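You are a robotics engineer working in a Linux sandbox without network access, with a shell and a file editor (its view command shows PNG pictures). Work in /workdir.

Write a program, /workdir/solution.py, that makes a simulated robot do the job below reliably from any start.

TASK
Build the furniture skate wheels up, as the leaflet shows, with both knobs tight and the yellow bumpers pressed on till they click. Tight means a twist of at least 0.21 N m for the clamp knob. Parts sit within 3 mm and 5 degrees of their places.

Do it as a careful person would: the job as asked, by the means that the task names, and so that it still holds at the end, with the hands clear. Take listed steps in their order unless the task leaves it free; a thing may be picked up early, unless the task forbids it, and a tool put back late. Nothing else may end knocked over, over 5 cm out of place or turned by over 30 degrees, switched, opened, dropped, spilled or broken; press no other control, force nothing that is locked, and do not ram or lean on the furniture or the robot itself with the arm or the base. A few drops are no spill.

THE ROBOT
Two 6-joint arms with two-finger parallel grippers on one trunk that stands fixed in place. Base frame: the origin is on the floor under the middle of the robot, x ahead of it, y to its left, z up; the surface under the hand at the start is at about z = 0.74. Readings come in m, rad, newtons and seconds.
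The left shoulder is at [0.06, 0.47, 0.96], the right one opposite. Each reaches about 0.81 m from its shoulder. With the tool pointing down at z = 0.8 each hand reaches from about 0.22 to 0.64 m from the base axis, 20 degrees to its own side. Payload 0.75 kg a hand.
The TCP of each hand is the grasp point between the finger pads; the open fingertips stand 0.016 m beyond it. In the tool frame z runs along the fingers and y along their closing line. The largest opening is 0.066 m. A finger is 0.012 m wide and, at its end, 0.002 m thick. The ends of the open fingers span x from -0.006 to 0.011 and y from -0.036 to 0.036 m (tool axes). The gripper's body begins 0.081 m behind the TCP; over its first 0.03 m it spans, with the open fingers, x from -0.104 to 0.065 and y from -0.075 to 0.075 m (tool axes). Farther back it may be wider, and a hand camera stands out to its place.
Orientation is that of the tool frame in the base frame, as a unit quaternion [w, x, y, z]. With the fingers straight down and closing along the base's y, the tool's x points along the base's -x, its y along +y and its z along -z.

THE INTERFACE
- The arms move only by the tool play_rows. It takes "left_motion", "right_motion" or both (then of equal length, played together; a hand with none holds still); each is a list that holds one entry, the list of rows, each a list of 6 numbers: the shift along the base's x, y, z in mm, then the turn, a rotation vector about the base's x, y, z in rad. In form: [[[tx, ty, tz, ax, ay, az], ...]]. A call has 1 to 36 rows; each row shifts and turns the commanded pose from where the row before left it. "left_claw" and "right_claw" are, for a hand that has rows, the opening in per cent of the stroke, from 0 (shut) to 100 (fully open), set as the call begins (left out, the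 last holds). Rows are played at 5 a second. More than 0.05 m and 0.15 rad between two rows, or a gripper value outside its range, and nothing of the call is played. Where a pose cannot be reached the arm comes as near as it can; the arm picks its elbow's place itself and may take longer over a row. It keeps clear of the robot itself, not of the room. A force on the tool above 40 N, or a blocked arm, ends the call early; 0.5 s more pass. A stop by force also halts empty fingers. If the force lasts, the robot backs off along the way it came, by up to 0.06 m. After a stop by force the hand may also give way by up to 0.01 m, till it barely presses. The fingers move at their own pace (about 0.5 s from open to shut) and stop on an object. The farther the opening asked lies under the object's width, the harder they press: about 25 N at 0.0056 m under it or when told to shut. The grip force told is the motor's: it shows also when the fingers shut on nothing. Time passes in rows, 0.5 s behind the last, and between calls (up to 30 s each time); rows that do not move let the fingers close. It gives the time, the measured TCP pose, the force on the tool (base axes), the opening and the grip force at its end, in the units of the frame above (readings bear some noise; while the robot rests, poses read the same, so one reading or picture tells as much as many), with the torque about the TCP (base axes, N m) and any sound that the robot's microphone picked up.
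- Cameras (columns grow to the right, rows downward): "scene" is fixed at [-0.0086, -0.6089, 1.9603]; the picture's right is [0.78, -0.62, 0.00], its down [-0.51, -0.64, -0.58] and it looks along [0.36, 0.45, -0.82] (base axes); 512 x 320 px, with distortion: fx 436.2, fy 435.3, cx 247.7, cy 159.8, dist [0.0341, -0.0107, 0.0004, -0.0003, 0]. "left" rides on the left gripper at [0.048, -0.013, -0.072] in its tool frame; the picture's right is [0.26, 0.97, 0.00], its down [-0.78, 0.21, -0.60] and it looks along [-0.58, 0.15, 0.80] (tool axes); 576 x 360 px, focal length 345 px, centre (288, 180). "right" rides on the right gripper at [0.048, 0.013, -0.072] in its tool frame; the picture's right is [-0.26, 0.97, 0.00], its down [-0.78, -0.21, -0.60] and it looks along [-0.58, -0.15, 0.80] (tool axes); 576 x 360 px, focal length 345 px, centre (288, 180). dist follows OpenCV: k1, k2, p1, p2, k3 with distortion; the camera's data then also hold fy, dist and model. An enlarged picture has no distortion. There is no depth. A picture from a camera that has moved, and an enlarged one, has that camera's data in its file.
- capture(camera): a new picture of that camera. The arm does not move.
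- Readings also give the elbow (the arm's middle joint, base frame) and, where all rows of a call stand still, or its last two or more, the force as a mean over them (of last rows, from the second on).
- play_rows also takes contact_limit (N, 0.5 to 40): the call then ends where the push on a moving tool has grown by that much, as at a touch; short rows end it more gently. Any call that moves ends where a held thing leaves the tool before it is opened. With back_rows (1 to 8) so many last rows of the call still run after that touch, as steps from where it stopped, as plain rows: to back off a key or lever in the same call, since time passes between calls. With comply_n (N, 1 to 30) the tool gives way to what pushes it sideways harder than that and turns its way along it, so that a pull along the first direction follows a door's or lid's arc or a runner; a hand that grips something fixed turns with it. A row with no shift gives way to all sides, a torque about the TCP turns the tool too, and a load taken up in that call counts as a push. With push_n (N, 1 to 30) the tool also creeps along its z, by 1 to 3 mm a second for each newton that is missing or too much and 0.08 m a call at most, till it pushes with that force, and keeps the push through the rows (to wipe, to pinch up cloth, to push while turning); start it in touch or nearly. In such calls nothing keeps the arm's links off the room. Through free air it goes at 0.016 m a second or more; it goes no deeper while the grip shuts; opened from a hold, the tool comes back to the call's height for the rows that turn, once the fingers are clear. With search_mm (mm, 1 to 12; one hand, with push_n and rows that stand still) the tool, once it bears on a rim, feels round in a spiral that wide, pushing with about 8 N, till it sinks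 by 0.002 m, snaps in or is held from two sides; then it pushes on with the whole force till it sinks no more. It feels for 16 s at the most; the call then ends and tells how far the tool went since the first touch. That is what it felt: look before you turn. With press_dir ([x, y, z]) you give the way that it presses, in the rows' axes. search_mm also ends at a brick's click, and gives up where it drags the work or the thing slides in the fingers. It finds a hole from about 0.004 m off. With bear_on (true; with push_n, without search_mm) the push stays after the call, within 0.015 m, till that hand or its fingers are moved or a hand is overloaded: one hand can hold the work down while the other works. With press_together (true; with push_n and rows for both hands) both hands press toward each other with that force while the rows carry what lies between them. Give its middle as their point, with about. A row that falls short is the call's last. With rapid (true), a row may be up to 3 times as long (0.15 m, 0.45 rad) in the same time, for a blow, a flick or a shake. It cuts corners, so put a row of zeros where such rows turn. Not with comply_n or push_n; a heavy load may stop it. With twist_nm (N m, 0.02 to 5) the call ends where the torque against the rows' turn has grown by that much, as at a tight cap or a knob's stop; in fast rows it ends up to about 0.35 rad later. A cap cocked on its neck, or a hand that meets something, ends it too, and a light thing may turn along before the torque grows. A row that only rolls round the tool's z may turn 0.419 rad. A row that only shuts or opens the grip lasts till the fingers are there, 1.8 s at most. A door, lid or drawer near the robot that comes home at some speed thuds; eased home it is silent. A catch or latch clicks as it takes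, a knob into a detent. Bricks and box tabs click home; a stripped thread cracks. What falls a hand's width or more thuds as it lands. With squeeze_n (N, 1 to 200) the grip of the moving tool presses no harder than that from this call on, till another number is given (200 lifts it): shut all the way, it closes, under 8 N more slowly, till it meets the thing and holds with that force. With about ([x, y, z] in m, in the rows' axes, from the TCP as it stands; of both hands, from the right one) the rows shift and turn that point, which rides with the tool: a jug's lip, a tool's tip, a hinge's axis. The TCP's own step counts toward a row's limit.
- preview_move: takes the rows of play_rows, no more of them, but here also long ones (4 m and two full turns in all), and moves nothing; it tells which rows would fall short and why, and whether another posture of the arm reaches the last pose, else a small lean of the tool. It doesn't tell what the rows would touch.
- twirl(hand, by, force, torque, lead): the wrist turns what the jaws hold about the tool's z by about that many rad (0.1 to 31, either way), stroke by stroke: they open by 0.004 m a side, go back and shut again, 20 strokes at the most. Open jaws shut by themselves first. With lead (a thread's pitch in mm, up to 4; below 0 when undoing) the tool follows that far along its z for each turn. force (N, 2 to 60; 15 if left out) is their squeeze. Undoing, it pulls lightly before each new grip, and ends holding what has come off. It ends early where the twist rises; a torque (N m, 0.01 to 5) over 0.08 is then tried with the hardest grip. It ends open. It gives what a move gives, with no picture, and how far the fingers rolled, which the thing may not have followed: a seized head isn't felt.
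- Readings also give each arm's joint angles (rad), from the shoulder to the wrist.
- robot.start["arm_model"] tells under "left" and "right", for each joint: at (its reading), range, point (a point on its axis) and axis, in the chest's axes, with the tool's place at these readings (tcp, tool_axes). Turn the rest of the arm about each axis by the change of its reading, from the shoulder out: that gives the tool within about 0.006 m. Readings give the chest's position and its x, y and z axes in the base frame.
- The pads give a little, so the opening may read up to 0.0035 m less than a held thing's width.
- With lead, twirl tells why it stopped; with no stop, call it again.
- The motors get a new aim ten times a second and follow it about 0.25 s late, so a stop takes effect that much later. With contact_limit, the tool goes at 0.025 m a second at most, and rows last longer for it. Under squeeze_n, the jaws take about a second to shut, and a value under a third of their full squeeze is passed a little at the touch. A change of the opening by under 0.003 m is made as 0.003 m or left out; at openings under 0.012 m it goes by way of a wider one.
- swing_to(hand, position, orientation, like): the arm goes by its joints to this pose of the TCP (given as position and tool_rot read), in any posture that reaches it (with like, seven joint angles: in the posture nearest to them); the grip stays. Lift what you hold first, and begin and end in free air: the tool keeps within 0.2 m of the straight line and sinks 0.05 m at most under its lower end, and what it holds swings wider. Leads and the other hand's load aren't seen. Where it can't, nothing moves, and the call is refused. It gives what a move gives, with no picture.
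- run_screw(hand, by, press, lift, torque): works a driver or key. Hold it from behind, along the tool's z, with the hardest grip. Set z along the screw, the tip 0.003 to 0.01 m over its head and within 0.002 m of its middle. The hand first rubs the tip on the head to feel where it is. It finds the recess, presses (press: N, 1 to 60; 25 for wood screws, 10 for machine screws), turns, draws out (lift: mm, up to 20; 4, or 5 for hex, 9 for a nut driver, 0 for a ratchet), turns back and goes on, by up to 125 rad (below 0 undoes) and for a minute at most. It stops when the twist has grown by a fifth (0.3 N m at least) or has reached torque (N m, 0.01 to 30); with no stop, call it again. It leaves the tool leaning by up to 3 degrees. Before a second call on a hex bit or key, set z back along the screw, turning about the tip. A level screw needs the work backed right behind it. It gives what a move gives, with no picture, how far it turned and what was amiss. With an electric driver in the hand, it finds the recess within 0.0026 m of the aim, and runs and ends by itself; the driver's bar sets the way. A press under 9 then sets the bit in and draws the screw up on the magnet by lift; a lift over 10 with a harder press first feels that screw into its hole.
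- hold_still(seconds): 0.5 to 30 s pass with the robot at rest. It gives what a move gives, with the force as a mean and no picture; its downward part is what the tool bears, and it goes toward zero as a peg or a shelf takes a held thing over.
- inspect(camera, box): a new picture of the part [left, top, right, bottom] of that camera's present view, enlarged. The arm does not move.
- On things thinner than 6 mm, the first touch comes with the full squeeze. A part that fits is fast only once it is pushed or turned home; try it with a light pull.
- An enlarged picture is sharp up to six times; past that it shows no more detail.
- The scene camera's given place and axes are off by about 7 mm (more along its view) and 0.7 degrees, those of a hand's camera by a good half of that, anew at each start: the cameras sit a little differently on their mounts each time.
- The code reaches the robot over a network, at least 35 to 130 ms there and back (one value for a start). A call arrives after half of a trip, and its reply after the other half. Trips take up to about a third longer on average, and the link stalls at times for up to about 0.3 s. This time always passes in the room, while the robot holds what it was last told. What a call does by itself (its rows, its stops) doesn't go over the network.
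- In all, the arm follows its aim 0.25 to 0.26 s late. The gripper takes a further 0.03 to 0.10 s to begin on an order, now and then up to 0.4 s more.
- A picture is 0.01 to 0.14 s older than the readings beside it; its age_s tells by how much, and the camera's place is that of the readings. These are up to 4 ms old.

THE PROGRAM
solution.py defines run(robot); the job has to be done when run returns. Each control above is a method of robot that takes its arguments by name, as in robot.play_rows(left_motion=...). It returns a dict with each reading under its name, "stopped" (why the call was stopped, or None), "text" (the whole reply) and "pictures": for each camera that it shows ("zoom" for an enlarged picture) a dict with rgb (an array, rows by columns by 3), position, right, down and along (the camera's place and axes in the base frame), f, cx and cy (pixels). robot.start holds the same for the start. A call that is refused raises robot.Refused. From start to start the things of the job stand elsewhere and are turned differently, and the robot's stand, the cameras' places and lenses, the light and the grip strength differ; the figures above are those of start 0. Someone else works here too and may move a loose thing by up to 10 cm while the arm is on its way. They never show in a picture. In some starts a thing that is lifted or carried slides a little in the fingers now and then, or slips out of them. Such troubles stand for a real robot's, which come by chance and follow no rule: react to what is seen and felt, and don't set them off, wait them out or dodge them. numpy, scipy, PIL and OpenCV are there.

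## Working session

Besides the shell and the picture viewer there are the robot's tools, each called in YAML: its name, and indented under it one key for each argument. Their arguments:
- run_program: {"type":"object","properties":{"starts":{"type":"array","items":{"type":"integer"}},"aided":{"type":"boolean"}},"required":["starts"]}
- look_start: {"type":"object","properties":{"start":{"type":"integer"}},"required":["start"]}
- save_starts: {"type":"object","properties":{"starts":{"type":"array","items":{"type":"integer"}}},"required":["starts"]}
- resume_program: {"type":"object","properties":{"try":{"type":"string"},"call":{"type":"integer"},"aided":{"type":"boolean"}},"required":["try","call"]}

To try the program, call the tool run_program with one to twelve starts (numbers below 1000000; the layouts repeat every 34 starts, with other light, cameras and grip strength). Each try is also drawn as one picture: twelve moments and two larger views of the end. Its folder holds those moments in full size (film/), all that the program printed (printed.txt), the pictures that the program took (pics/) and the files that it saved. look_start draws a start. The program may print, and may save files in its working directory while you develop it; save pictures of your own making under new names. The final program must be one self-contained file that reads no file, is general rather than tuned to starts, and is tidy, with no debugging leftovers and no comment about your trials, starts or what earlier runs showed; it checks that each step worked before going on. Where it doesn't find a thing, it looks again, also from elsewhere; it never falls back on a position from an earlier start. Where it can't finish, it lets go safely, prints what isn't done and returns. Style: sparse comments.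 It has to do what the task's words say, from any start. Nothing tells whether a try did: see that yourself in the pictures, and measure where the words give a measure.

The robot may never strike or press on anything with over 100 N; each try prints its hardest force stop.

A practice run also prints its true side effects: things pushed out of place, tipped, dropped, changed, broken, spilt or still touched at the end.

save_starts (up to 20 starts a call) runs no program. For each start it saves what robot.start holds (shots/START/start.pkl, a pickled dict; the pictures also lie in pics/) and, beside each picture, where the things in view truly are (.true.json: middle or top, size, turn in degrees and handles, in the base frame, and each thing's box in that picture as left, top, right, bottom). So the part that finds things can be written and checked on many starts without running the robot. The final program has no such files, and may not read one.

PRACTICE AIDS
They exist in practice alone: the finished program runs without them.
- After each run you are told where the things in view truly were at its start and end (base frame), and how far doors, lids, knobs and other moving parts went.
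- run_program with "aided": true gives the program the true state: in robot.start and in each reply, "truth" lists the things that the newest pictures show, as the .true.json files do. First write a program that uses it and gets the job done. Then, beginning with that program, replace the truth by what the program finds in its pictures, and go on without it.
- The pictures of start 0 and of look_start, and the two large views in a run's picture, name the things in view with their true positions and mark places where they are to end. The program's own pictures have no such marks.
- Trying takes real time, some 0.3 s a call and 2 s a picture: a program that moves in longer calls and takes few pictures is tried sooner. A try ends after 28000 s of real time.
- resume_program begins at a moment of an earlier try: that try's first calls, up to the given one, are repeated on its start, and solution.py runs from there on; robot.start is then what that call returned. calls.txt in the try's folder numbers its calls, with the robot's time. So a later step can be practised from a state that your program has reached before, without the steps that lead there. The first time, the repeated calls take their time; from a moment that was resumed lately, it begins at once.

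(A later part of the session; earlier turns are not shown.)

```bash
cd /workdir; cat src/a_base.py src/b_models.py
```

```text
"""Builds the furniture skate: castors, keeper bars, clamp knobs, corner bumpers."""
import copy

import cv2
import numpy as np
from scipy import ndimage
from scipy.spatial import ConvexHull
from scipy.spatial.transform import Rotation

MM = 0.001
DEG = np.pi / 180
UP = np.array([0.0, 0.0, 1.0])
HANDS = ("left", "right")


class Setback(Exception):
    """A step did not work; it may be tried again."""


# ---------------------------------------------------------------- geometry

def norm(v):
    return np.linalg.norm(v, axis=-1)


def unit(v):
    return v / norm(v)[..., None]


def exp(w):
    return Rotation.from_rotvec(w).as_matrix()


def log(R):
    return Rotation.from_matrix(R).as_rotvec()


def flip(R):
    return np.swapaxes(R, -1, -2)


def rot(axis, a):
    i, j = (axis + 1) % 3, (axis + 2) % 3
    R = np.zeros(np.shape(a) + (3, 3))
    R[..., axis, axis] = 1
    R[..., i, i] = R[..., j, j] = np.cos(a)
    R[..., j, i], R[..., i, j] = np.sin(a), -np.sin(a)
    return R


def pose(p=(0, 0, 0), R=np.eye(3)):
    T = np.zeros(np.broadcast_shapes(np.shape(p)[:-1], np.shape(R)[:-2]) + (4, 4))
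    T[..., :3, :3], T[..., :3, 3], T[..., 3, 3] = R, p, 1
    return T


def inv(T):
    return np.linalg.inv(T)


def apply(T, P):
    """Points moved by one pose or by each of a stack of poses."""
    shift = T[..., :3, 3] if np.ndim(P) == 1 else T[..., None, :3, 3]
    return np.asarray(P, float) @ flip(T[..., :3, :3]) + shift


def about(R, centre):
    return pose(centre - R @ centre, R)


def twist(x, centre):
    """The motion that turns by x[3:] about centre and shifts by x[:3]."""
    return pose(x[:3]) @ about(exp(x[3:]), centre)


def gap(A, B):
    """Shift and turn from pose A to pose B."""
    return np.concatenate([B[..., :3, 3] - A[..., :3, 3], log(B[..., :3, :3] @ flip(A[..., :3, :3]))], -1)


def nudged(T, d):
    return pose(T[..., :3, 3] + d[..., :3], exp(d[..., 3:]) @ T[..., :3, :3])


def between(A, B, n):
    return nudged(A, np.outer(np.linspace(0, 1, n + 1), gap(A, B)))


def raised(T, dz):
    return pose(np.multiply.outer(dz, UP)) @ T


def wrap(a, period=2 * np.pi):
    return (a + period / 2) % period - period / 2


def yaw_of(T):
    return np.arctan2(T[1, 0] - T[0, 1], T[0, 0] + T[1, 1])


def lean_of(T):
    return np.arccos(np.clip(T[2, 2], -1, 1))


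def spread(shift, turn, R=np.eye(3)):
    """A pose covariance from standard deviations along the axes R."""
    axes = np.kron(np.eye(2), R)
    return axes @ np.diag(np.r_[np.broadcast_to(shift, 3), np.broadcast_to(turn, 3)] ** 2) @ axes.T


def lever(arm):
    """Carries a shift and turn over to a point that lies arm farther on."""
    L = np.eye(6)
    L[:3, 3:] = np.cross(np.eye(3), arm).T
    return L


def grid(*axes):
    return np.stack(np.meshgrid(*axes, indexing="ij"), -1).reshape(-1, len(axes))


def ramp(x, lo, hi):
    return np.clip((x - lo) / (hi - lo), 0, 1)


# ---------------------------------------------------------------- shapes

class Solid:
    """A convex piece of one material, with sample points along its edges."""

    def __init__(self, points, stuff, step=1.5 * MM, creases=False, traced=True, where=None, warp=None):
        hull = ConvexHull(points)
        _, first, face = np.unique(hull.equations.round(5), axis=0, return_index=True, return_inverse=True)
        self.planes, self.corners = hull.equations[first], hull.points[hull.vertices]
        self.stuff, self.creases, self.traced = stuff, creases, traced
        self.middle = (self.corners.max(0) + self.corners.min(0)) / 2
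        self.radius = np.linalg.norm(self.corners - self.middle, axis=1).max()
        self.bulky = hull.volume > 30 * MM ** 3
        face, samples, faces = face.ravel(), [], []
        for i, (tri, others) in enumerate(zip(hull.simplices, hull.neighbors)):
            for k, j in enumerate(others):
                if face[i] < face[j]:
                    a, b = hull.points[np.delete(tri, k)]
                    ends = np.linspace(a, b, max(1, round(np.linalg.norm(b - a) / step)) + 1)
                    samples.append(np.stack([ends[:-1], ends[1:]], 1))
                    faces += [(face[i], face[j])] * (len(ends) - 1)
        samples, faces = np.vstack(samples), np.array(faces)
        if where:
            keep = where(samples.mean(1))
            samples, faces = samples[keep], faces[keep]
        self.normals = self.planes[faces, :3]
        self.levels = self.planes[faces, 3]
        if warp:
            samples, self.corners = warp(samples), warp(self.corners)
        self.points, self.along = samples.mean(1), samples[:, 1] - samples[:, 0]
        self.outward = unit(self.normals.sum(1))
        self.sharp = (self.normals[:, 0] * self.normals[:, 1]).sum(1) < 0.3

    def moved(self, T):
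        other, R = copy.copy(self), T[:3, :3].T
        other.corners, other.points, other.middle = (apply(T, P) for P in (self.corners, self.points, self.middle))
        other.along, other.outward, other.normals = self.along @ R, self.outward @ R, self.normals @ R
        other.planes, other.levels = self.planes @ inv(T), self.levels - other.normals @ T[:3, 3]
        return other

    def blocks(self, eye, P):
        """Which of the sight lines from eye to the points P pass through this solid."""
        d = P - eye
        rate = d @ self.planes[:, :3].T
        t = -(self.planes[:, :3] @ eye + self.planes[:, 3]) / np.where(rate == 0, 1e-12, rate)
        enter = np.maximum(np.where(rate < 0, t, -np.inf).max(1), 0)
        return enter < np.minimum(np.where(rate >= 0, t, np.inf).min(1), 1)


def box(x, y, z):
    return grid(x, y, z) * MM


def lathe(profile, at=(0, 0), sides=32):
    """Points of an upright body of revolution from (radius, height) pairs in mm."""
    a = np.arange(sides) * 2 * np.pi / sides
    grow = 1 + (np.pi / sides) ** 2 / 3
    return np.vstack([np.c_[at[0] + r * grow * np.cos(a), at[1] + r * grow * np.sin(a), 0 * a + z]
                      for r, z in profile]) * MM


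def rounded(x, y, r, z):
    return np.vstack([lathe([(r, z[0]), (r, z[1])], at, 16) for at in grid((r - x, x - r), (r - y, y - r))])


def disc(at, r, z, stuff="", sides=16):
    return Solid(lathe([(r, z - 0.1), (r, z)], at, sides), stuff)


def post(at, r, neck, tip, top, sides):
    body = lathe([(r, 0), (r, neck), (tip, top - 0.1)], at, sides)
    return [Solid(body, "shade", where=lambda P: P[:, 2] < (top - 0.3) * MM), disc(at, tip, top, "steel", sides)]


def about_axle(profile, sides=40):
    return lathe(profile, sides=sides)[:, ::-1] + (0, 0, AXLE)


def lobed(P, depth=0.1):
    swell = 1 + depth * (1 + np.cos(6 * np.arctan2(P[..., 1:2], P[..., :1])))
    return np.concatenate([P[..., :2] * swell, P[..., 2:]], -1)


def fingers(width):
    """Both fingers in the tool's frame; only their ends are traced."""
    wedge = finger_wedge(16, -60) + (0, width / 2, 0)
    return [Solid(wedge * (1, s, 1), "dark", where=lambda P: P[:, 2] > -22 * MM) for s in (-1, 1)]


# The deck's frame: origin in the middle of its top, x along its short side.
BOARD_Z, TABLE_Z = -21 * MM, -35 * MM
BOARD_HALF = np.array([154.5, 440]) * MM
STUDS = grid([0], (-85, 85))
CASTOR_SEATS = grid((-64, 64), (-85, 85))
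HOLES = grid((-22, 22), (-20, 20))
PINS = (CASTOR_SEATS[:, None] + HOLES).reshape(-1, 2)
PEGS = grid((-87, 87), (-137, 137))
AXLE, CLEAR = 34 * MM, 72 * MM

JIG = [Solid(box((sx * a, sx * 110.85), (sy * b, sy * 160.7), (-21, -10.8)), "wood", 2 * MM,
             where=lambda P: (abs(P[:, :2]) > (0.11, 0.16)).any(1))
       for sx, sy in grid((-1, 1), (-1, 1)) for a, b in ((101, 121.5), (71.7, 151))]
BOARD = [Solid(box((-154.5, 154.5), (-440, 440), (-35, -21.1)), "wood", 50 * MM, traced=False),
         Solid(box((-150.6, 150.6), (-436, 436), (-21.1, -21)), "mat", 3 * MM)]
DECK = ([Solid(rounded(99.75, 149.7, 12, (-17.8, 0)), "wood", 2 * MM,
               where=lambda P: (abs(P[:, :2]) < (0.068, 0.118)).any(1))]
        + sum((post(at, 3, 4.9, 1.5, 8.1, 12) for at in PINS), [])
        + sum((post(at, 4.6, 10.2, 3.1, 12.5, 16) for at in PEGS), [])
        + sum((post(at, 3.85, 25.3, 3, 26.3, 16) for at in STUDS), []))
BENCH = DECK + BOARD + JIG

# A part's frame: origin in the middle of its underside, z up, x along the axle or the bar.
CASTOR = ([Solid(about_axle([(22.4, -8.8), (24.1, -8.1), (24.85, -6.4), (24.85, 6.4), (24.1, 8.1), (22.4, 8.8)]), "red"),
           Solid(box((-30, 30), (-29, 29), (2, 2.1)), "")]
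          + [disc(at, 3.35, 2.15) for at in HOLES]
          + [Solid(np.vstack([box((s * 11, s * 13.5), (-24, 24), [2]), box((s * 11, s * 13.5), (-11, 11), [43])]),
                   "", traced=False) for s in (-1, 1)]
          + [Solid(box((-29, 29), (-28, 28), (0, 1)), "", 50 * MM, traced=False)])
BAR = [Solid(box((-46, 46), (-16, 16), (0.2, 11.8)), "blue", creases=True), disc((0, 0), 4.6, 11.85)]
KNOB = [Solid(lathe([(13.2, 12.5), (13.2, 26)], sides=48), "black", warp=lobed),
        Solid(lathe([(10.5, 0), (10.5, 12.5)]), "yellow")]
BUMPER = [Solid(lathe([(15.1, 0), (17.4, 2.3), (17.4, 16.8), (16.4, 19.1), (14.1, 20.1)]), "yellow")]

# What stands round the board: the leaflet, the wall, and odds and ends beyond both ends.
AROUND = [Solid(points, "", 1.0, traced=False) for points in (
    np.vstack([box((165, 300), (-180, 180), [-35]), box((260, 300), (-180, 180), [260])]),
    box((290, 330), (-900, 900), (-35, 500)),
    box((-300, 300), (540, 800), (-35, 20)), box((-300, 300), (-800, -540), (-35, 20)))]


def surface(corners, step):
    """Points all over a box or wedge, given by its corners in the order of box()."""
    c = corners.reshape(2, 2, 2, 3)
    ticks = [np.linspace(0, 1, int(norm(np.diff(c, axis=k)).max() / step) + 2) for k in range(3)]
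    u = grid(*ticks)
    u = u[((u == 0) | (u == 1)).any(1)]
    w = np.stack([1 - u, u], -1)
    return np.einsum("ni,nj,nk,ijkd->nd", w[:, 0], w[:, 1], w[:, 2], c)


def finger_wedge(far, near):
    """The corners of the part of a shut finger between two places along the tool's z."""
    end, root = box((-1.9, 8.1), (0, 1.8), [16]), box((-27.8, 24.2), (7.1, 33.8), [-60])
    return np.stack([end + (root - end) * (16 - z) / 76 for z in (far, near)], 1).reshape(-1, 3)


FINGER = np.vstack([surface(finger_wedge(16, -14), 6 * MM), surface(finger_wedge(-20, -62), 13 * MM)])
PALM = np.vstack([surface(box(*sides), 28 * MM) for sides in (
    ((-22, 22), (-75, 75), (-96, -72)), ((-30, 30), (-35, 35), (-230, -100)),
    ((42, 68), (-28, 28), (-95, -70)), ((-115, -60), (-25, 25), (-140, -100)))])


def gripper(width):
    finger = FINGER + (0, width / 2, 0)
    return np.vstack([finger, finger * (1, -1, 1), PALM])
```

```bash
cd /workdir; cat src/c_vision.py
```

```text
# ---------------------------------------------------------------- pictures

class View:
    """A picture, its camera's pose, and the solids known to stand in the way."""

    def __init__(self, shot, T=None, cast=(0, 0)):
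        self.rgb = shot["rgb"].astype(np.float32)
        self.f, self.centre = shot["f"], np.array([shot["cx"], shot["cy"]]) - 0.5
        self.size = np.array(self.rgb.shape[1::-1])
        self.T = pose(shot["position"], np.c_[shot["right"], shot["down"], shot["along"]]) if T is None else T
        self.screens, self.pivot, self.cov = [], self.T[:3, 3], np.zeros((6, 6))
        r, g, b = np.log(cv2.GaussianBlur(self.rgb, (0, 0), 0.8) + 6).transpose(2, 0, 1)
        self.tints = np.dstack([r - g, b - g])
        r, b = r - cast[0], b - cast[1]
        green = cv2.GaussianBlur(g - (r + b) / 2, (0, 0), 1.5)
        yellow = ramp(g - b - 0.8 * (r - g), 0.45, 0.75) * ramp(r - g, -0.1, 0.05)
        red = ramp(r - g, 0.55, 0.85)
        blue = ramp(b - r, 0.25, 0.6)
        wood = ramp(r - b, 0.25, 0.6) * (1 - red) * (1 - yellow)
        plain = (1 - red) * (1 - yellow) * (1 - blue)
        dim = plain * (1 - wood) * ramp(g, 4.9, 4.5)
        self.maps = {"yellow": yellow, "red": red, "blue": blue, "wood": wood, "mat": dim,
                     "black": dim * ramp(green, 0.045, 0.005), "dark": plain * ramp(g, 4.7, 3.6),
                     "steel": plain * ramp(r - b, 0.7, 0.2), "shade": -2.5 * g}

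    def project(self, P):
        C = apply(inv(self.T), P)
        return self.centre + self.f * C[..., :2] / np.maximum(C[..., 2:], 1e-3)

    def holds(self, uv, rim=0):
        return ((uv >= rim) & (uv <= self.size - 1 - rim)).all(-1)

    def rays(self, uv):
        uv = np.asarray(uv, float)
        return np.concatenate([(uv - self.centre) / self.f, np.ones_like(uv[..., :1])], -1) @ self.T[:3, :3].T

    def on_level(self, uv, z):
        d = self.rays(uv)
        return self.T[:3, 3] + d * (z - self.T[2, 3]) / np.minimum(d[..., 2:], -1e-3)

    def hidden(self, P, bodies):
        out = np.zeros(len(P), bool)
        for solids, T in bodies:
            eye, Q = apply(inv(T), self.T[:3, 3]), apply(inv(T), P)
            to = np.array([s.middle for s in solids]) - eye
            near = (to ** 2).sum(1) - (unit(Q - eye) @ to.T) ** 2 < np.array([s.radius for s in solids]) ** 2
            for k in np.flatnonzero(near.any(0)):
                out[near[:, k]] |= solids[k].blocks(eye, Q[near[:, k]])
        return out

    def covered(self, bodies):
        """The pixels that some bodies take up."""
        mask = np.zeros(self.size[::-1], np.uint8)
        for solids, T in bodies:
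            for solid in solids:
                P = apply(T, solid.corners)
                if (apply(inv(self.T), P)[:, 2] > 0).any():
                    cv2.fillConvexPoly(mask, cv2.convexHull(self.project(P).astype(np.int32)), 1)
        return cv2.dilate(mask, np.ones((7, 7), np.uint8)) > 0

    def doubt_at(self, p):
        L = lever(p - self.pivot)
        return L @ self.cov @ L.T

    def outline(self, solids, T):
        """The visible contour samples of a body: points, picture normals, weights, materials."""
        eye, parts = apply(inv(T), self.T[:3, 3]), []
        for s in solids:
            if s.traced:
                front = s.normals @ eye + s.levels > 0
                rim = front[:, 0] != front[:, 1]
                use = rim | (front[:, 0] & s.sharp & s.creases)
                parts.append((s.points[use], s.along[use], s.outward[use], np.where(rim[use], s.stuff, "")))
        Q, along, outward, stuff = (np.concatenate(x) for x in zip(*parts))
        P = apply(T, Q)
        uv = self.project(P)
        tangent = self.project(apply(T, Q + along * 0.1)) - uv
        length = np.linalg.norm(tangent, axis=1) + 1e-9
        normal = tangent[:, ::-1] * (1, -1) / length[:, None]
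        lifted = apply(T, Q + outward * 0.15 * MM)
        normal *= np.where(((self.project(lifted) - uv) * normal).sum(1) < 0, -1, 1)[:, None]
        keep = self.holds(uv, 3) & (apply(inv(self.T), P)[:, 2] > 0.01)
        clear = lifted + unit(self.T[:3, 3] - P) * MM
        keep[keep] = ~self.hidden(clear[keep], [(solids, T)] + self.screens)
        return Q[keep], normal[keep], np.minimum(length[keep] * 10 / 4, 1), stuff[keep]

    def across(self, image, uv, normal, steps):
        side = normal[:, ::-1] * (1, -1)
        at = (uv[:, None] + steps[:, None] * normal[:, None]).astype(np.float32)
        return sum(cv2.remap(image, at + (k * side[:, None]).astype(np.float32), None, cv2.INTER_LINEAR,
                             borderMode=cv2.BORDER_REPLICATE) for k in (-1, 0, 1)) / 3

    def edges(self, uv, normal, stuff, reach):
        """How far out along its normal each sample's edge lies, and how clear that edge is."""
        pad = 6
        steps = np.arange(-2 * reach - pad, 2 * reach + pad + 1) / 2
        colour = self.across(self.rgb, uv, normal, steps)
        slope = ndimage.gaussian_filter1d(colour, 1.6, axis=1, order=1)
        change = np.linalg.norm(slope, axis=2)
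        tint = slope / (ndimage.gaussian_filter1d(colour, 1.6, axis=1) + 20)
        shade = tint.mean(2, keepdims=True)
        score = np.minimum(np.sqrt(shade[..., 0] ** 2 + 6 * ((tint - shade) ** 2).sum(2)) * 16, 1)
        for name in self.maps.keys() & set(stuff):
            use = stuff == name
            inside = self.across(self.maps[name], uv[use], normal[use], steps)
            score[use] = -ndimage.gaussian_filter1d(inside, 2.6, axis=1, order=1) * 8
        score = np.clip(score, 0, 1)[:, pad:-pad]
        best = (score * np.exp(-0.5 * (steps[pad:-pad] / reach) ** 2)).argmax(1)
        row = np.arange(len(uv))[:, None]
        near = best[:, None] + pad + np.arange(-3, 4)
        top = near[row[:, 0], change[row, near].argmax(1)]
        a, b, c = change[row, top[:, None] + (-1, 0, 1)].T
        offset = steps[top] + 0.25 * np.clip((a - c) / np.minimum(a - 2 * b + c, -1e-6), -1, 1)
        return offset, ramp(score[row[:, 0], best], 0.08, 0.4)


class Fit:
    """A body's pose, drawn from a guess onto its contours in one or more views.

    cov is the guess's covariance: shift and turn about centre, in the views' axes."""

    def __init__(self, views, solids, guess, cov, centre=None, reaches=(14, 9, 5, 3, 2), start=np.zeros(6)):
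        centre = guess[:3, 3] if centre is None else centre
        prior, x = inv(cov), start
        self.cov, self.share, self.count = cov, 0.0, 0.0
        for reach in reaches:
            T, found = twist(x, centre) @ guess, []
            for view in views:
                Q, normal, weight, stuff = view.outline(solids, T)
                if len(Q):
                    uv = view.project(apply(T, Q))
                    offset, clear = view.edges(uv, normal, stuff, reach)
                    found.append((view, Q, normal, weight, clear, (uv * normal).sum(1) + offset))
            if not found:
                break
            scale = max(0.7, reach / 3)
            for _ in range(4):
                T, H, g, good = twist(x, centre) @ guess, prior.copy(), -prior @ x, 0.0
                for view, Q, normal, weight, clear, seen in found:
                    P = apply(T, Q)
                    miss = seen - (view.project(P) * normal).sum(1)
                    C = apply(inv(view.T), P)
                    push = np.c_[normal, -(normal * C[:, :2]).sum(1) / C[:, 2]] * view.f / C[:, 2:]
                    push = push @ view.T[:3, :3].T
                    J = np.c_[push, np.cross(P - centre - x[:3], push)]
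                    w = weight * clear / (1 + (miss / (2 * scale)) ** 2) ** 2 / (2 * scale) ** 2
                    H += (J.T * w) @ J
                    g += (J.T * w) @ miss
                    good += (weight * clear)[abs(miss) < 1.3].sum()
                x = x + np.linalg.solve(H, g)
            self.cov, self.count = np.linalg.inv(H), good
            self.share = good / sum(f[3].sum() for f in found)
        self.x, self.T = x, twist(x, centre) @ guess
```

```bash
cd /workdir; cat src/d_kin.py
```

```text
# ---------------------------------------------------------------- arm

STIFFNESS = np.array([43, 265, 227, 10.4, 37, 10.4])
PLAY = np.array([2, 15, 9, 4, 4.5, 4]) / 1000
NIMBLE = np.array([1, 0, 0, 0.4, 1, 0])
DOWNWARD = np.r_[-UP, 0, 0, 0]


class Chain:
    """The kinematics of one arm. With all joints at zero it points straight up."""

    def __init__(self, model, chest):
        real = [i for i, axis in enumerate(model["axis"]) if norm(np.array(axis)) > 0.5]
        T, points, signs = np.eye(4), [], []
        for i, k in zip(real, (2, 1, 1, 2, 1, 2)):
            point, axis = np.array(model["point"][i]), np.array(model["axis"][i])
            points.append(apply(T, point))
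            signs.append(np.sign((T[:3, :3] @ axis)[k]))
            T = T @ about(exp(-model["at"][i] * unit(axis)), point)
        self.shoulder = points[1] + np.round(chest, 3)
        upper = (points[2] - points[1]) * (1, 0, 1)
        self.upper, self.kink = norm(upper), np.arctan2(upper[0], upper[2])
        self.fore = points[4][2] - points[2][2]
        self.hand = apply(T, model["tcp"])[2] - points[4][2]
        self.limits = np.sort(np.array(model["range"])[real] * np.array(signs)[:, None], axis=1)

    def frames(self, q):
        """The tool's pose, and a point on and the direction of each joint's axis."""
        a, b, c, d, e, f = np.moveaxis(q, -1, 0)
        R1 = rot(2, a)
        R3 = R1 @ rot(1, b + c)
        R5 = R3 @ rot(2, d) @ rot(1, e)
        elbow = self.shoulder + (R1 @ rot(1, b + self.kink))[..., 2] * self.upper
        wrist = elbow + R3[..., 2] * self.fore
        points = [self.shoulder, self.shoulder, elbow, wrist, wrist, wrist]
        axes = [UP, R1[..., 1], R1[..., 1], R3[..., 2], R5[..., 1], R5[..., 2]]
        return pose(wrist + R5[..., 2] * self.hand, R5 @ rot(2, f)), points, axes

    def tool(self, q):
        return self.frames(q)[0]

    def jacobian(self, q):
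        T, points, axes = self.frames(q)
        return np.c_[np.cross(axes, T[:3, 3] - np.array(points)), axes].T

    def joints(self, T, least_bend=0.22):
        """The joint angles for a tool pose; beyond its reach the arm is stretched toward it."""
        w = T[..., :3, 3] - T[..., :3, 2] * self.hand - self.shoulder
        cosine = (norm(w) ** 2 - self.upper ** 2 - self.fore ** 2) / (2 * self.upper * self.fore)
        bend = np.arccos(np.clip(cosine, -1, np.cos(least_bend)))
        waist = np.arctan2(w[..., 1], w[..., 0])
        slope = (np.arctan2(norm(w[..., :2]), w[..., 2])
                 - np.arctan2(self.fore * np.sin(bend), self.upper + self.fore * np.cos(bend)))
        M = flip(rot(2, waist) @ rot(1, slope + bend)) @ T[..., :3, :3]
        return np.stack([waist, slope - self.kink, bend + self.kink, np.arctan2(M[..., 1, 2], M[..., 0, 2]),
                         np.arccos(np.clip(M[..., 2, 2], -1, 1)), np.arctan2(M[..., 2, 1], -M[..., 2, 0])], -1)


def aim(p, heading, tilt):
    """A tool pose that leans by tilt toward heading, with the camera on its upper side."""
    return pose(p, rot(2, heading) @ rot(1, np.pi - tilt) @ rot(2, np.pi))


class Arm:
    """One arm with its hand and camera. Poses are true ones, in the deck's frame.

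    The joints lag behind their aim by their friction, so the aim is led ahead by as much.
    The readings' errors are learnt from where the bench shows in the pictures."""

    def __init__(self, robot, side):
        self.robot, self.side, self.sign = robot, side, 1 if side == "left" else -1
        self.chain = Chain(robot.start["arm_model"][side], robot.start["chest position"])
        self.bounds = self.chain.limits + (0.04, -0.04)
        self.bounds[2:5, 0] = -np.inf, -2.0, 0.2
        self.bounds[3, 1] = 2.0
        self.sounds = ""
        self.take(robot.start)
        plumb = pose(self.read[:3, 3], rot(1, np.pi))
        self.command = plumb if norm(gap(self.read, plumb)) < 4 * DEG else self.read
        self.offset, self.lead = np.zeros(6), np.zeros(6)
        self.base, self.zero, self.tip = np.eye(4), np.zeros(6), np.eye(4)
        self.cov = np.diag(np.r_[0.01, 0.015, 0.02, 0.04, 0.04, 0.05, [2 * MM] * 3, [0.01] * 3,
                                 0.02, 0.02, 0.006, 0.003, 0.003, 0.04] ** 2)
        self.mount, self.cast, self.slip = None, np.zeros(2), np.eye(4)
        self.held = None

    # ---- where it is

    def take(self, reply):
        w, x, y, z = reply[self.side + "_tool_rot"]
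        self.read = pose(reply[self.side + "_position"], Rotation.from_quat([x, y, z, w]).as_matrix())
        self.q = self.chain.joints(self.read, 0)
        self.width = reply[self.side + "_gripper_width"]
        self.roll_torque = -self.read[:3, 2] @ reply[self.side + "_wrist_torque"]
        self.sounds += str(reply.get("heard", ""))
        return reply

    def tool(self, q=None):
        return self.slip @ self.base @ self.chain.tool((self.q if q is None else q) + self.zero) @ self.tip

    def joints(self, T):
        return self.chain.joints(inv(self.slip @ self.base) @ T @ inv(self.tip)) - self.zero

    def bend(self, q):
        return q[..., 2] + self.zero[2] - self.chain.kink

    def spare(self, q):
        """How far the joints are from the bounds that they are kept within."""
        return np.minimum(np.minimum(q - self.bounds[:, 0], self.bounds[:, 1] - q).min(-1), self.bend(q) - 0.3)

    def sensitivity(self):
        T, turn = self.tool(), np.kron(np.eye(2), self.base[:3, :3])
        return np.c_[turn @ self.chain.jacobian(self.q + self.zero), np.kron(np.eye(2), T[:3, :3]), lever(T[:3, 3])]

    def doubt(self):
        B = self.sensitivity()
        return B @ self.cov @ B.T + spread(1.3 * MM, 0.009)

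    def learn(self, T, cov):
        """Takes in the tool's pose as seen; what the model can't explain is kept as slip."""
        self.slip = np.eye(4)
        B, S = self.sensitivity(), self.doubt()
        gain = self.cov @ B.T @ inv(S)
        x = gain @ gap(self.tool(), T)
        self.cov = self.cov - gain @ (S - cov) @ gain.T
        self.zero, self.tip = self.zero + x[:6], self.tip @ twist(x[6:12], np.zeros(3))
        self.base = twist(x[12:], np.zeros(3)) @ self.base
        self.slip = T @ inv(self.tool())

    # ---- moving

    def send(self, goals, may_stop=False, **options):
        """Plays commanded poses as rows; tells whether they were stopped."""
        rows, last = [], self.command
        for goal in goals:
            row, last = gap(last, goal), goal
            n = int(max(norm(row[:3]) / 0.049, norm(row[3:]) / 0.148)) + 1
            rows += [row * (1000, 1000, 1000, 1, 1, 1) / n] * n
        for batch in np.array_split(np.array(rows), (len(rows) + 35) // 36):
            reply = self.take(self.robot.play_rows(**{self.side + "_motion": [batch.tolist()]}, **options))
            if reply["stopped"]:
                self.lead, self.command = np.zeros(6), self.read
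                if may_stop:
                    return True
                raise Setback(reply["stopped"])
        self.command = last
        return False

    def claw(self, width):
        return {self.side + "_claw": float(np.clip(width / 0.066 * 100, 0, 100))}

    def grip(self, width, squeeze=200):
        self.send([self.command], True, squeeze_n=squeeze, **self.claw(width))
        return self.width

    def rest(self, seconds):
        self.take(self.robot.hold_still(seconds=seconds))

    def note_lag(self):
        lag = gap(self.chain.tool(self.q + self.lead * PLAY), self.command)
        if norm(lag[:3]) > 45 * MM or norm(lag[3:]) > 12 * DEG:
            self.lead, self.offset = np.zeros(6), np.zeros(6)
            raise Setback("the %s arm did not get where it was sent" % self.side)
        self.offset = np.clip(lag, -np.repeat((0.02, 0.07), 3), np.repeat((0.02, 0.07), 3))

    def follow(self, path, touching=False, push=0, **options):
        """Plays joint positions, bent by as much as the joints give when they push down with a force.

        In free air, what is left of the lag is learnt."""
        goals = []
        for before, q, force in zip(np.vstack([self.q, path]), path, np.broadcast_to(push, len(path))):
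            self.lead = np.clip(self.lead + (q - before) / 0.002, -1, 1)
            give = force * DOWNWARD @ self.chain.jacobian(q) / STIFFNESS
            goals.append(nudged(self.chain.tool(q + self.lead * PLAY + give), self.offset))
        stopped = self.send(goals, **options)
        if not (stopped or touching):
            self.note_lag()
        return stopped

    def trace(self, path, speed, **options):
        """Follows a dense joint path, eased at both ends; speed is in m per row."""
        tools = self.chain.tool(path)
        d = gap(tools[:-1], tools[1:])
        effort = np.max([norm(d[:, :3]) / speed, norm(d[:, 3:]) / 0.135, abs(np.diff(path, axis=0)).max(1) / 0.25], 0)
        s = np.r_[0, np.cumsum(effort + 1e-9)]
        for n in range(1, 400):
            pace = np.minimum(np.minimum((np.arange(n) + 1) / 1.7, (n - np.arange(n)) / 2.8), 1)
            if pace.sum() >= s[-1]:
                break
        at = np.cumsum(pace) / pace.sum() * s[-1]
        return self.follow(np.stack([np.interp(at, s, q) for q in path.T], 1), **options)

    def bounded(self, path):
        return np.clip(path, *(self.bounds + (-0.03, 0.03)).T)

    def posture(self, poses):
        """The joint path through poses, from the present joint angles on."""
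        return np.vstack([self.q, self.bounded(np.unwrap(np.vstack([self.q, self.joints(poses)]), axis=0)[1:])])

    def line(self, T, speed=20 * MM, **options):
        return self.trace(self.posture(between(self.tool(), T, 12)[1:]), speed, **options)

    def descend(self, T):
        """Comes down to T from a fixed height, so that the joints lag alike each time."""
        heights = np.array([40, 40, 31, 21, 13, 6, 2, 0]) * MM
        if self.tool()[2, 3] < T[2, 3] + 25 * MM:
            self.line(raised(self.tool(), T[2, 3] + 25 * MM - self.tool()[2, 3]), 12 * MM, touching=True)
        self.follow(self.posture(raised(T, heights))[1:])

    def steer(self, point, shift, touching=False):
        """Shifts a point of the hand a little; sideways this takes the waist and wrist alone, which lag least."""
        J, turn = self.chain.jacobian(self.q), self.base[:3, :3].T
        moves = (lever(turn @ (point - self.tool()[:3, 3])) @ J)[:3]
        side, shift = moves[:2] * NIMBLE, turn @ shift
        dq = NIMBLE * (side.T @ np.linalg.solve(side @ side.T + 3e-4 * np.eye(2), shift[:2]))
        if abs(dq[0]) > 0.0005:
            dq[0], self.lead[0] = dq[0] + (np.sign(dq[0]) - self.lead[0]) * PLAY[0], np.sign(dq[0])
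        goal = nudged(raised(self.command, shift[2] - moves[2] @ dq), J @ dq)
        self.send(between(self.command, goal, 2)[1:])
        if not touching:
            self.note_lag()

    def ease(self, T):
        """Steers down to T from just above it."""
        for _ in range(4):
            miss = gap(self.tool(), T)[:3]
            if norm(miss[:2]) < 1.3 * MM and miss[2] > -1.2 * MM:
                break
            self.steer(self.tool()[:3, 3], np.r_[0.8 * miss[:2], np.clip(miss[2], -6 * MM, 0)], True)
        note("eased", self, T)

    def travel(self, T, **options):
        """Goes up, over everything on the bench, and down to T."""
        cloud = gripper(self.width)
        if self.held:
            cloud = np.vstack([cloud, apply(self.held.grip, self.held.kind.corners)])

        def lifted(poses):
            return raised(poses, np.maximum(CLEAR - apply(poses, cloud)[..., 2].min(-1), 0))

        self.slip = np.eye(4)
        up = self.posture(between(self.tool(), lifted(self.tool()), 6))
        down = np.unwrap(self.bounded(self.joints(between(T, lifted(T), 6))), axis=0)[::-1]
        across = np.linspace(up[-1], down[0], 40)
        across = across + wrap(self.joints(lifted(self.tool(across))) - across)
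        self.trace(np.vstack([up, self.bounded(across), down]), 38 * MM, **options)

    # ---- its camera

    def overview(self, p, height):
        """A pose from which the camera looks down on p."""
        to = p[:2] - apply(self.base, self.chain.shoulder)[:2]
        poses = aim(np.r_[p[:2], height - 0.085], np.arctan2(to[1], to[0]) + self.sign * 0.4, 35 * DEG)
        poses = pose(np.outer(np.arange(30) * -0.01, np.r_[unit(to), 0])) @ poses
        return poses[np.argmax(self.spare(self.joints(poses)) > 0.02)]

    def shoot(self):
        return self.robot.capture(camera=self.side)["pictures"][self.side]

    def view(self, shot):
        self.slip = np.eye(4)
        view = View(shot, self.tool() @ self.mount, self.cast)
        view.screens = [(fingers(self.width + 0.5 * MM), self.tool())]
        return view

    def calibrate(self, shot):
        """Finds the camera's place on the hand from the fingers in a picture."""
        view, pair = View(shot), fingers(self.width)
        fit = max((Fit([view], pair, self.read @ pose(UP * dz), spread(4 * MM, 0.004), view.T[:3, 3], (24, 12, 8, 5, 3))
                   for dz in (0, 5 * MM, -5 * MM)), key=lambda f: f.count)
        self.mount = inv(fit.T if fit.share > 0.4 else self.read) @ view.T
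        note("mount", self.side, fit.share)
        return fit.share > 0.6
```

```bash
cd /workdir; cat src/e_find.py
```

```text
# ---------------------------------------------------------------- parts

PAD = np.array([2.5, 0, 10]) * MM


class Kind:
    """A sort of part: its shape, how it can lie, how it can be held, and where it goes.

    grasps[hold, way] is the tool's pose in the part's frame. The ways of one hold
    differ only by a turn that the part's symmetry or its axle allows.
    The part meets its pins at guide over its seat and sinks by itself to within rest of it."""

    def __init__(self, name, solids, period, area, falls, width, grasps, places, level, guide, rest):
        self.name, self.solids, self.period, self.area = name, solids, period, np.array(area) * MM ** 2
        self.colour, self.middle = solids[0].stuff, solids[0].middle
        self.corners = np.vstack([s.corners for s in solids])
        self.skin = np.vstack([self.corners[::2]] + [s.points[::4] for s in solids if s.bulky])
        self.radius = norm(self.corners[:, :2]).max()
        self.falls = [exp(np.array(w) * DEG) for w in falls]
        self.width, self.grasps = width * MM, grasps
        self.seats = [pose(np.r_[at, level] * MM) for at in places]
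        self.guide, self.rest = guide * MM, rest * MM

    def resting(self, R, at):
        """Its pose when it is turned by R and let down with its coloured middle over a point, and the level it meets."""
        T = pose((at - R @ self.middle) * (1, 1, 0), R)
        P = apply(T, self.skin)
        level = ground(P)
        depth = level - P[..., 2]
        return raised(T, depth.max(-1)), np.take_along_axis(level, depth.argmax(-1)[..., None], -1)[..., 0]

    def stances(self, R, at):
        """The poses in which it may lie over a point, level or propped on a step, and the doubt about their tilt."""
        T, level = self.resting(R, at)
        yield T, 1.5 * DEG
        for out in np.array([(1, 0, 0), (-1, 0, 0), (0, 1, 0), (0, -1, 0)]):
            if ground(at + out * 8 * MM) < level <= ground(at - out * self.radius):
                poses, levels = self.resting(exp(np.outer(np.arange(3, 52, 3) * DEG, np.cross(UP, out))) @ R, at)
                if (levels < level).any():
                    yield poses[np.argmax(levels < level)], 4 * DEG

    def askew(self, grasp):
        """By how much a grasp of a long part is turned off square; the part yields as the fingers shut."""
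        return wrap(np.arctan2(-grasp[..., 0, 1], grasp[..., 1, 1]), np.pi) * (self.solids is BAR)

    def span(self, grasp):
        if self.solids is CASTOR:
            return np.where(abs(grasp[..., 0, 1]) > 0.95, 31 * MM, self.width)
        return np.where(abs(grasp[..., 2, 1]) > 0.95, self.corners[:, 2].max(), self.width)

    def opening(self, grasp, placing=False):
        return np.minimum(self.span(grasp) + (10 if placing else 18) * MM + 0.03 * abs(self.askew(grasp)), 66 * MM)

    def like(self, T, other):
        """The same pose of the part, turned by its symmetry to be nearest to another."""
        yaw = yaw_of(inv(T) @ other)
        return T @ pose(R=rot(2, yaw - wrap(yaw, np.pi) if self.period == np.pi else yaw))

    def miss(self, T, goal):
        return gap(self.like(T, goal), goal)


def ground(P):
    x, y = abs(P[..., 0]), abs(P[..., 1])
    return np.where((x < 0.1) & (y < 0.15), 0, np.where((x < BOARD_HALF[0]) & (y < BOARD_HALF[1]), BOARD_Z, TABLE_Z))


def grasps(height, depth, tilts, yaws, swings=(0,), skews=(0,), shifts=(0,), rolls=(0,)):
    """Tool poses that bring the pads, depth behind the fingertips, to both sides of a point."""
    t, x, r = grid(tilts, shifts, rolls).T[..., None]
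    a, s, k = grid(yaws, swings, skews).T * DEG
    way = pose(UP * height * MM, rot(0, s) @ rot(2, a)) @ pose(x[..., None] * (MM, 0, 0), rot(2, k))
    return way @ aim(np.zeros(3), 0, t * DEG) @ pose(R=rot(2, r * DEG)) @ pose((-PAD[0], 0, (depth - 16) * MM))


def round_grasps(height, depth, half):
    """Holds across a round part, and the two by its end faces."""
    yaws = np.arange(0, 360, 15)
    return np.vstack([grasps(height, depth, np.arange(-180, 180, 5), yaws), grasps(half, 6, [90], yaws, rolls=(90, -90))])


TILTS = np.arange(-65, 66, 5)
CASTORS = Kind("castor", CASTOR, np.pi, (300, 2600), [(0, 111, 0), (97, 0, 0)], 50,
               np.vstack([grasps(34, 10, TILTS, (0, 180), np.arange(-60, 61, 20)), grasps(32, 8, TILTS, (90, 270), [0] * 7)]),
               CASTOR_SEATS, 0, 8, 0)
BARS = Kind("keeper bar", BAR, np.pi, (900, 4500), [], 32,
            grasps(8, 4, TILTS, (0, 180), skews=(0, -20, 20, -35, 35), shifts=(-32, 0, 32)), STUDS, 3, 23.5, 0)
KNOBS = Kind("clamp knob", KNOB, np.pi / 3, (250, 1500), [(0, 92, 0), (0, 180, 0)], 31,
             round_grasps(20, 6, 13), STUDS, 15, 11.5, 7)
BUMPERS = Kind("bumper", BUMPER, 0, (450, 1700), [(0, 90, 0)], 35, round_grasps(11, 5.5, 10), PEGS, 0, 12.5, 3)
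KINDS = (CASTORS, BARS, KNOBS, BUMPERS)


class Part:
    """A part's pose, its seat once it is fitted, and its pose in the hand while it is held."""

    def __init__(self, kind, T):
        self.kind, self.T, self.seat, self.grip, self.origin = kind, T, None, None, None
        self.rank, self.moves, self.setbacks, self.checked, self.home = 0.0, 0, 0, False, False

    @property
    def middle(self):
        return apply(self.T, self.kind.middle)

    def sits(self, seat, slack=0.0):
        """Whether it is at a seat, or no more than slack above it."""
        miss = self.kind.miss(self.T, seat)
        lean = 4 * DEG if self.kind.period == np.pi else 10 * DEG
        return norm(miss[:2]) < 2.5 * MM + slack / 10 and -miss[2] < 2.3 * MM + slack and norm(miss[3:]) < lean


def hanging(T):
    """A castor's pose once it has swung level about its axle."""
    return T @ about(rot(0, np.arctan2(-T[2, 1], T[2, 2])), UP * AXLE)


# ---------------------------------------------------------------- finding things

def reaches(view, p, doubt):
    """Search widths in pixels for a thing whose place is known within doubt."""
    first = np.clip(doubt * view.f / norm(p - view.T[:3, 3]), 4, 30)
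    return np.geomspace(first, 2, int(np.log(first / 2) / 0.55) + 2).round().astype(int)


def hull(uv):
    """The convex outline of picture points, and its middle."""
    outline = cv2.convexHull(np.asarray(uv, np.float32))
    m = cv2.moments(outline)
    return outline, np.array([m["m10"], m["m01"]]) / max(m["m00"], 1e-6)


def patches(view, kind, known):
    """The outlines and places of the patches that have the kind's colour and size and are none of the known parts."""
    mask = (view.maps[kind.colour] > 0.5) & ~view.covered(view.screens[:1] + [(kind.solids[:1], p.T) for p in known])
    mask = cv2.morphologyEx(mask.astype(np.uint8), cv2.MORPH_OPEN, np.ones((5, 5), np.uint8))
    for contour in cv2.findContours(mask, cv2.RETR_EXTERNAL, cv2.CHAIN_APPROX_SIMPLE)[0]:
        outline, uv = hull(contour)
        p = view.on_level(uv, ground(view.on_level(uv, kind.middle[2])) + kind.middle[2])
        area = cv2.contourArea(outline) * ((p - view.T[:3, 3]) @ view.T[:3, 2] / view.f) ** 2 / norm(view.rays(uv))
        if kind.area[0] < area < kind.area[1] and -0.4 < p[0] < 0.25 and abs(p[1]) < 0.62:
            yield outline, p


def lying_guesses(view, kind, outline, p):
    """Poses in which a part may lie there: how well each covers the patch, and the doubt about its tilt."""
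    turns = [(rot(2, a), 0) for a in np.arange(0, kind.period or 0.1, 15 * DEG)]
    turns += [(rot(2, a) @ R, 2 * DEG) for R in kind.falls for a in np.arange(18) * 20 * DEG]
    target = hull(outline)[1]

    def recentred(T):
        middle = apply(T, kind.middle)
        shape, uv = hull(view.project(apply(T, kind.solids[0].corners)))
        return shape + np.float32(target - uv), view.on_level(view.project(middle) + target - uv, middle[2])

    for R, rarity in turns:
        for T, doubt in kind.stances(R, recentred(kind.resting(R, p)[0])[1]):
            shape, middle = recentred(T)
            shared = cv2.intersectConvexConvex(shape, outline)[0]
            overlap = shared / (cv2.contourArea(shape) + cv2.contourArea(outline) - shared)
            yield overlap, pose(middle - apply(T, kind.middle)) @ T, doubt + rarity


def fit_part(view, kind, guess, cov, doubt):
    """Fits a part; shown is how much of it is in sight, score how much of that matches."""
    centre = apply(guess, kind.middle)
    fit = Fit([view], kind.solids, guess, cov, centre, reaches(view, centre, doubt))
    P = apply(fit.T, kind.solids[0].points[::3])
    fit.shown = np.mean(view.holds(view.project(P)) & ~view.hidden(P, view.screens[:1]))
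    fit.score = fit.share if fit.count > 8 else 0.0
    return fit


def best_fit(view, kind, guesses, shift):
    """The best fit from a list of poses with the doubt about their tilt; the doubtful ones count less."""
    fits = []
    for T, doubt in guesses:
        cov = spread((shift, shift, doubt / 35), (doubt, doubt, 40 * shift)) + view.doubt_at(apply(T, kind.middle))
        fit = fit_part(view, kind, T, cov, max(shift, 6 * MM))
        fit.rank = fit.score - doubt / 2
        fits.append(fit)
        if fit.rank > 0.94:
            break
    return max(fits, key=lambda f: f.rank)


def find(view, kind, outline, p):
    """The best fit of a loose part to a patch."""
    guesses = [g[1:] for g in sorted(lying_guesses(view, kind, outline, p), key=lambda g: g[2] / 2 - g[0])[:8]]
    fit = best_fit(view, kind, guesses, 8 * MM)
    if fit.score < 0.75 and norm(p[:2] / (0.125, 0.175)) < 1.4:
        propped = best_fit(view, kind, [(raised(T, 5 * MM), 14 * DEG) for T, _ in guesses[:4]], 8 * MM)
        fit = max(fit, propped, key=lambda f: f.rank)
    return fit


def refind(view, kind, T):
    """The best fit of a part that was seen at T before."""
    up = T[:3, 2]
    tilt = min([np.eye(3)] + kind.falls, key=lambda R: abs(R[2, 2] - up[2]))[2]
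    turn = Rotation.align_vectors([UP], [T[:3, :3] @ tilt])[0].as_matrix()
    guesses = [(T, 2 * DEG)] + list(kind.stances(turn @ T[:3, :3], apply(T, kind.middle))) + [(T, 8 * DEG)]
    return best_fit(view, kind, guesses, 4 * MM)


def hollow_face(view, T):
    """Which end of a bumper is turned to the camera (1 top, -1 underside, 0 neither), and whether it shows a hole."""
    facing = unit(view.T[:3, 3] - apply(T, BUMPERS.middle)) @ T[:3, 2]
    P = apply(T, lathe([(r, 20 * (facing > 0)) for r in (1, 2.5, 10, 12)], sides=12))
    uv = view.project(P)
    if abs(facing) < 0.45 or not view.holds(uv).all() or view.hidden(P[:24], view.screens).any():
        return 0, False
    u, v = uv.round().astype(int).T
    light = view.rgb[v, u, :2].sum(1)
    note("face", facing, np.median(light[:24]) / np.median(light[24:]))
    return int(np.sign(facing)), np.median(light[:24]) < 0.8 * np.median(light[24:])


def find_deck(view):
    """The deck's rough pose in the view's frame: wood with the dark mat all round it."""
    step, top = 4 * MM, 0.775
    xs, ys = np.arange(0.15, 1.0, step), np.arange(-0.6, 0.6, step)
    uv = view.project(grid(xs, ys, [top])).reshape(len(xs), len(ys), 2).astype(np.float32)
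    free = ~view.covered(view.screens[:1])
    wood, mat = (cv2.remap(view.maps[name] * free, uv, None, cv2.INTER_LINEAR) for name in ("wood", "mat"))
    best = (-np.inf, None)
    for yaw in np.arange(-20, 21, 4) * DEG:
        x, y, _ = abs(grid(np.arange(-45, 46), np.arange(-60, 61), [0]) * step @ rot(2, yaw)).T.reshape(3, 91, 121)
        inside = (x < 0.1) & (y < 0.15)
        pattern = np.float32(inside) - (~inside & (x < 0.145) & (y < 0.21))
        _, score, _, (j, i) = cv2.minMaxLoc(cv2.filter2D(wood - mat, -1, pattern, borderType=cv2.BORDER_CONSTANT))
        best = max(best, (score, pose((xs[i], ys[j], top), rot(2, yaw))), key=lambda b: b[0])
    return best[1]


# ---------------------------------------------------------------- choosing grasps

BACK_OFF = pose(np.array([15, 0, -55]) * MM)


def room(poses, cloud, bodies):
    """For each tool pose, the least free space between the gripper and the things about it."""
    P = apply(poses, cloud)
    margin = np.broadcast_to(2 * MM + 0.05 * norm(cloud * (1, 0, 1) - UP * 16 * MM), P.shape[:2])
    free = P[..., 2] - ground(P) - margin + 2.2 * MM
    lo, hi = P.min((0, 1)) - 0.03, P.max((0, 1)) + 0.03
    for solids, T in bodies:
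        for s in solids:
            middle = apply(T, s.middle)
            if s.bulky and (middle + s.radius > lo).all() and (middle - s.radius < hi).all():
                near = ((P - middle) ** 2).sum(-1) < (s.radius + 0.02) ** 2
                distance = (apply(inv(T), P[near]) @ s.planes[:, :3].T + s.planes[:, 3]).max(1)
                free[near] = np.minimum(free[near], distance - margin[near])
    return free.min(1)


class Options:
    """What each grasp of a part at T costs an arm. Free space is checked only as it matters."""

    def __init__(self, arm, kind, T, bodies, placing=False, guide=0.0):
        askew = abs(kind.askew(kind.grasps))
        self.kind, self.poses, self.bodies = kind, T @ kind.grasps, bodies
        self.own = [(kind.solids, T)]
        self.widths = kind.opening(kind.grasps, placing)
        self.q = arm.joints(self.poses)
        stages = (self.poses, self.poses @ BACK_OFF, raised(self.poses, guide + 0.015))
        spare = np.min([arm.spare(arm.joints(P)) for P in stages], 0)
        up = self.poses[..., 2, :3]
        sight, slant, lean = np.arccos(np.clip([-up @ arm.mount[:3, 2], up[..., 1], -up[..., 2]], -1, 1)) / DEG
        cost = (ramp(spare, 0.15, 0) ** 2 + (sight / 70) ** 2 + ((slant - 90) / 35) ** 2 + (lean / 60) ** 2 + 4 * askew
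                + (1.2 if guide else 0.5) * ramp(arm.bend(self.q), 1.0, 0.3) ** 2 + (guide > 0) * 2.5 * ramp(sight, 30, 60))
        aside = norm(apply(kind.grasps, PAD)[..., :2]) > 0.01
        cost += 0.5 * aside + 1.0 * (kind.span(kind.grasps) < kind.width)
        self.open = (spare > 0) & (lean < 67) & ~(placing & (askew > 0.1)) & ~((guide > 0) & aside)
        self.cost = np.where(self.open, cost, np.inf)

    def check(self, rank):
        chosen = self.open & (rank <= np.sort(np.where(self.open, rank, np.inf), None)[30]) & np.isfinite(rank)
        if chosen.any():
            cloud, bodies = np.array([gripper(w) for w in self.widths[chosen]]), self.bodies + self.own
            free = np.minimum(*(room(self.poses[chosen] @ T, cloud, bodies) for T in (np.eye(4), BACK_OFF)))
            self.cost[chosen] += np.where(free > -1.5 * MM, ramp(free, 2 * MM, 0) / 2 + 3 * ramp(free, 0, -1.5 * MM), np.inf)
            self.open &= ~chosen

    def least(self):
        while self.open.flat[self.cost.argmin()]:
            self.check(self.cost)
        return self.cost.min()

    def pair(self, puts):
        """The cheapest hold that serves both to pick here and to put there: its cost and the two grasps."""
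        roll = abs(self.q[:, :, None, 5] - puts.q[:, None, :, 5])
        extra = 0.15 * roll + (self.kind is CASTORS) * 2 * ramp(roll, 2.2, 3)
        while True:
            cost = self.cost[:, :, None] + puts.cost[:, None] + extra
            hold, i, j = np.unravel_index(cost.argmin(), cost.shape)
            if np.isinf(cost.min()) or not (self.open[hold, i] or puts.open[hold, j]):
                return cost.min(), self.kind.grasps[hold, i], self.kind.grasps[hold, j]
            self.check(cost.min(2))
            puts.check(cost.min(1))
```

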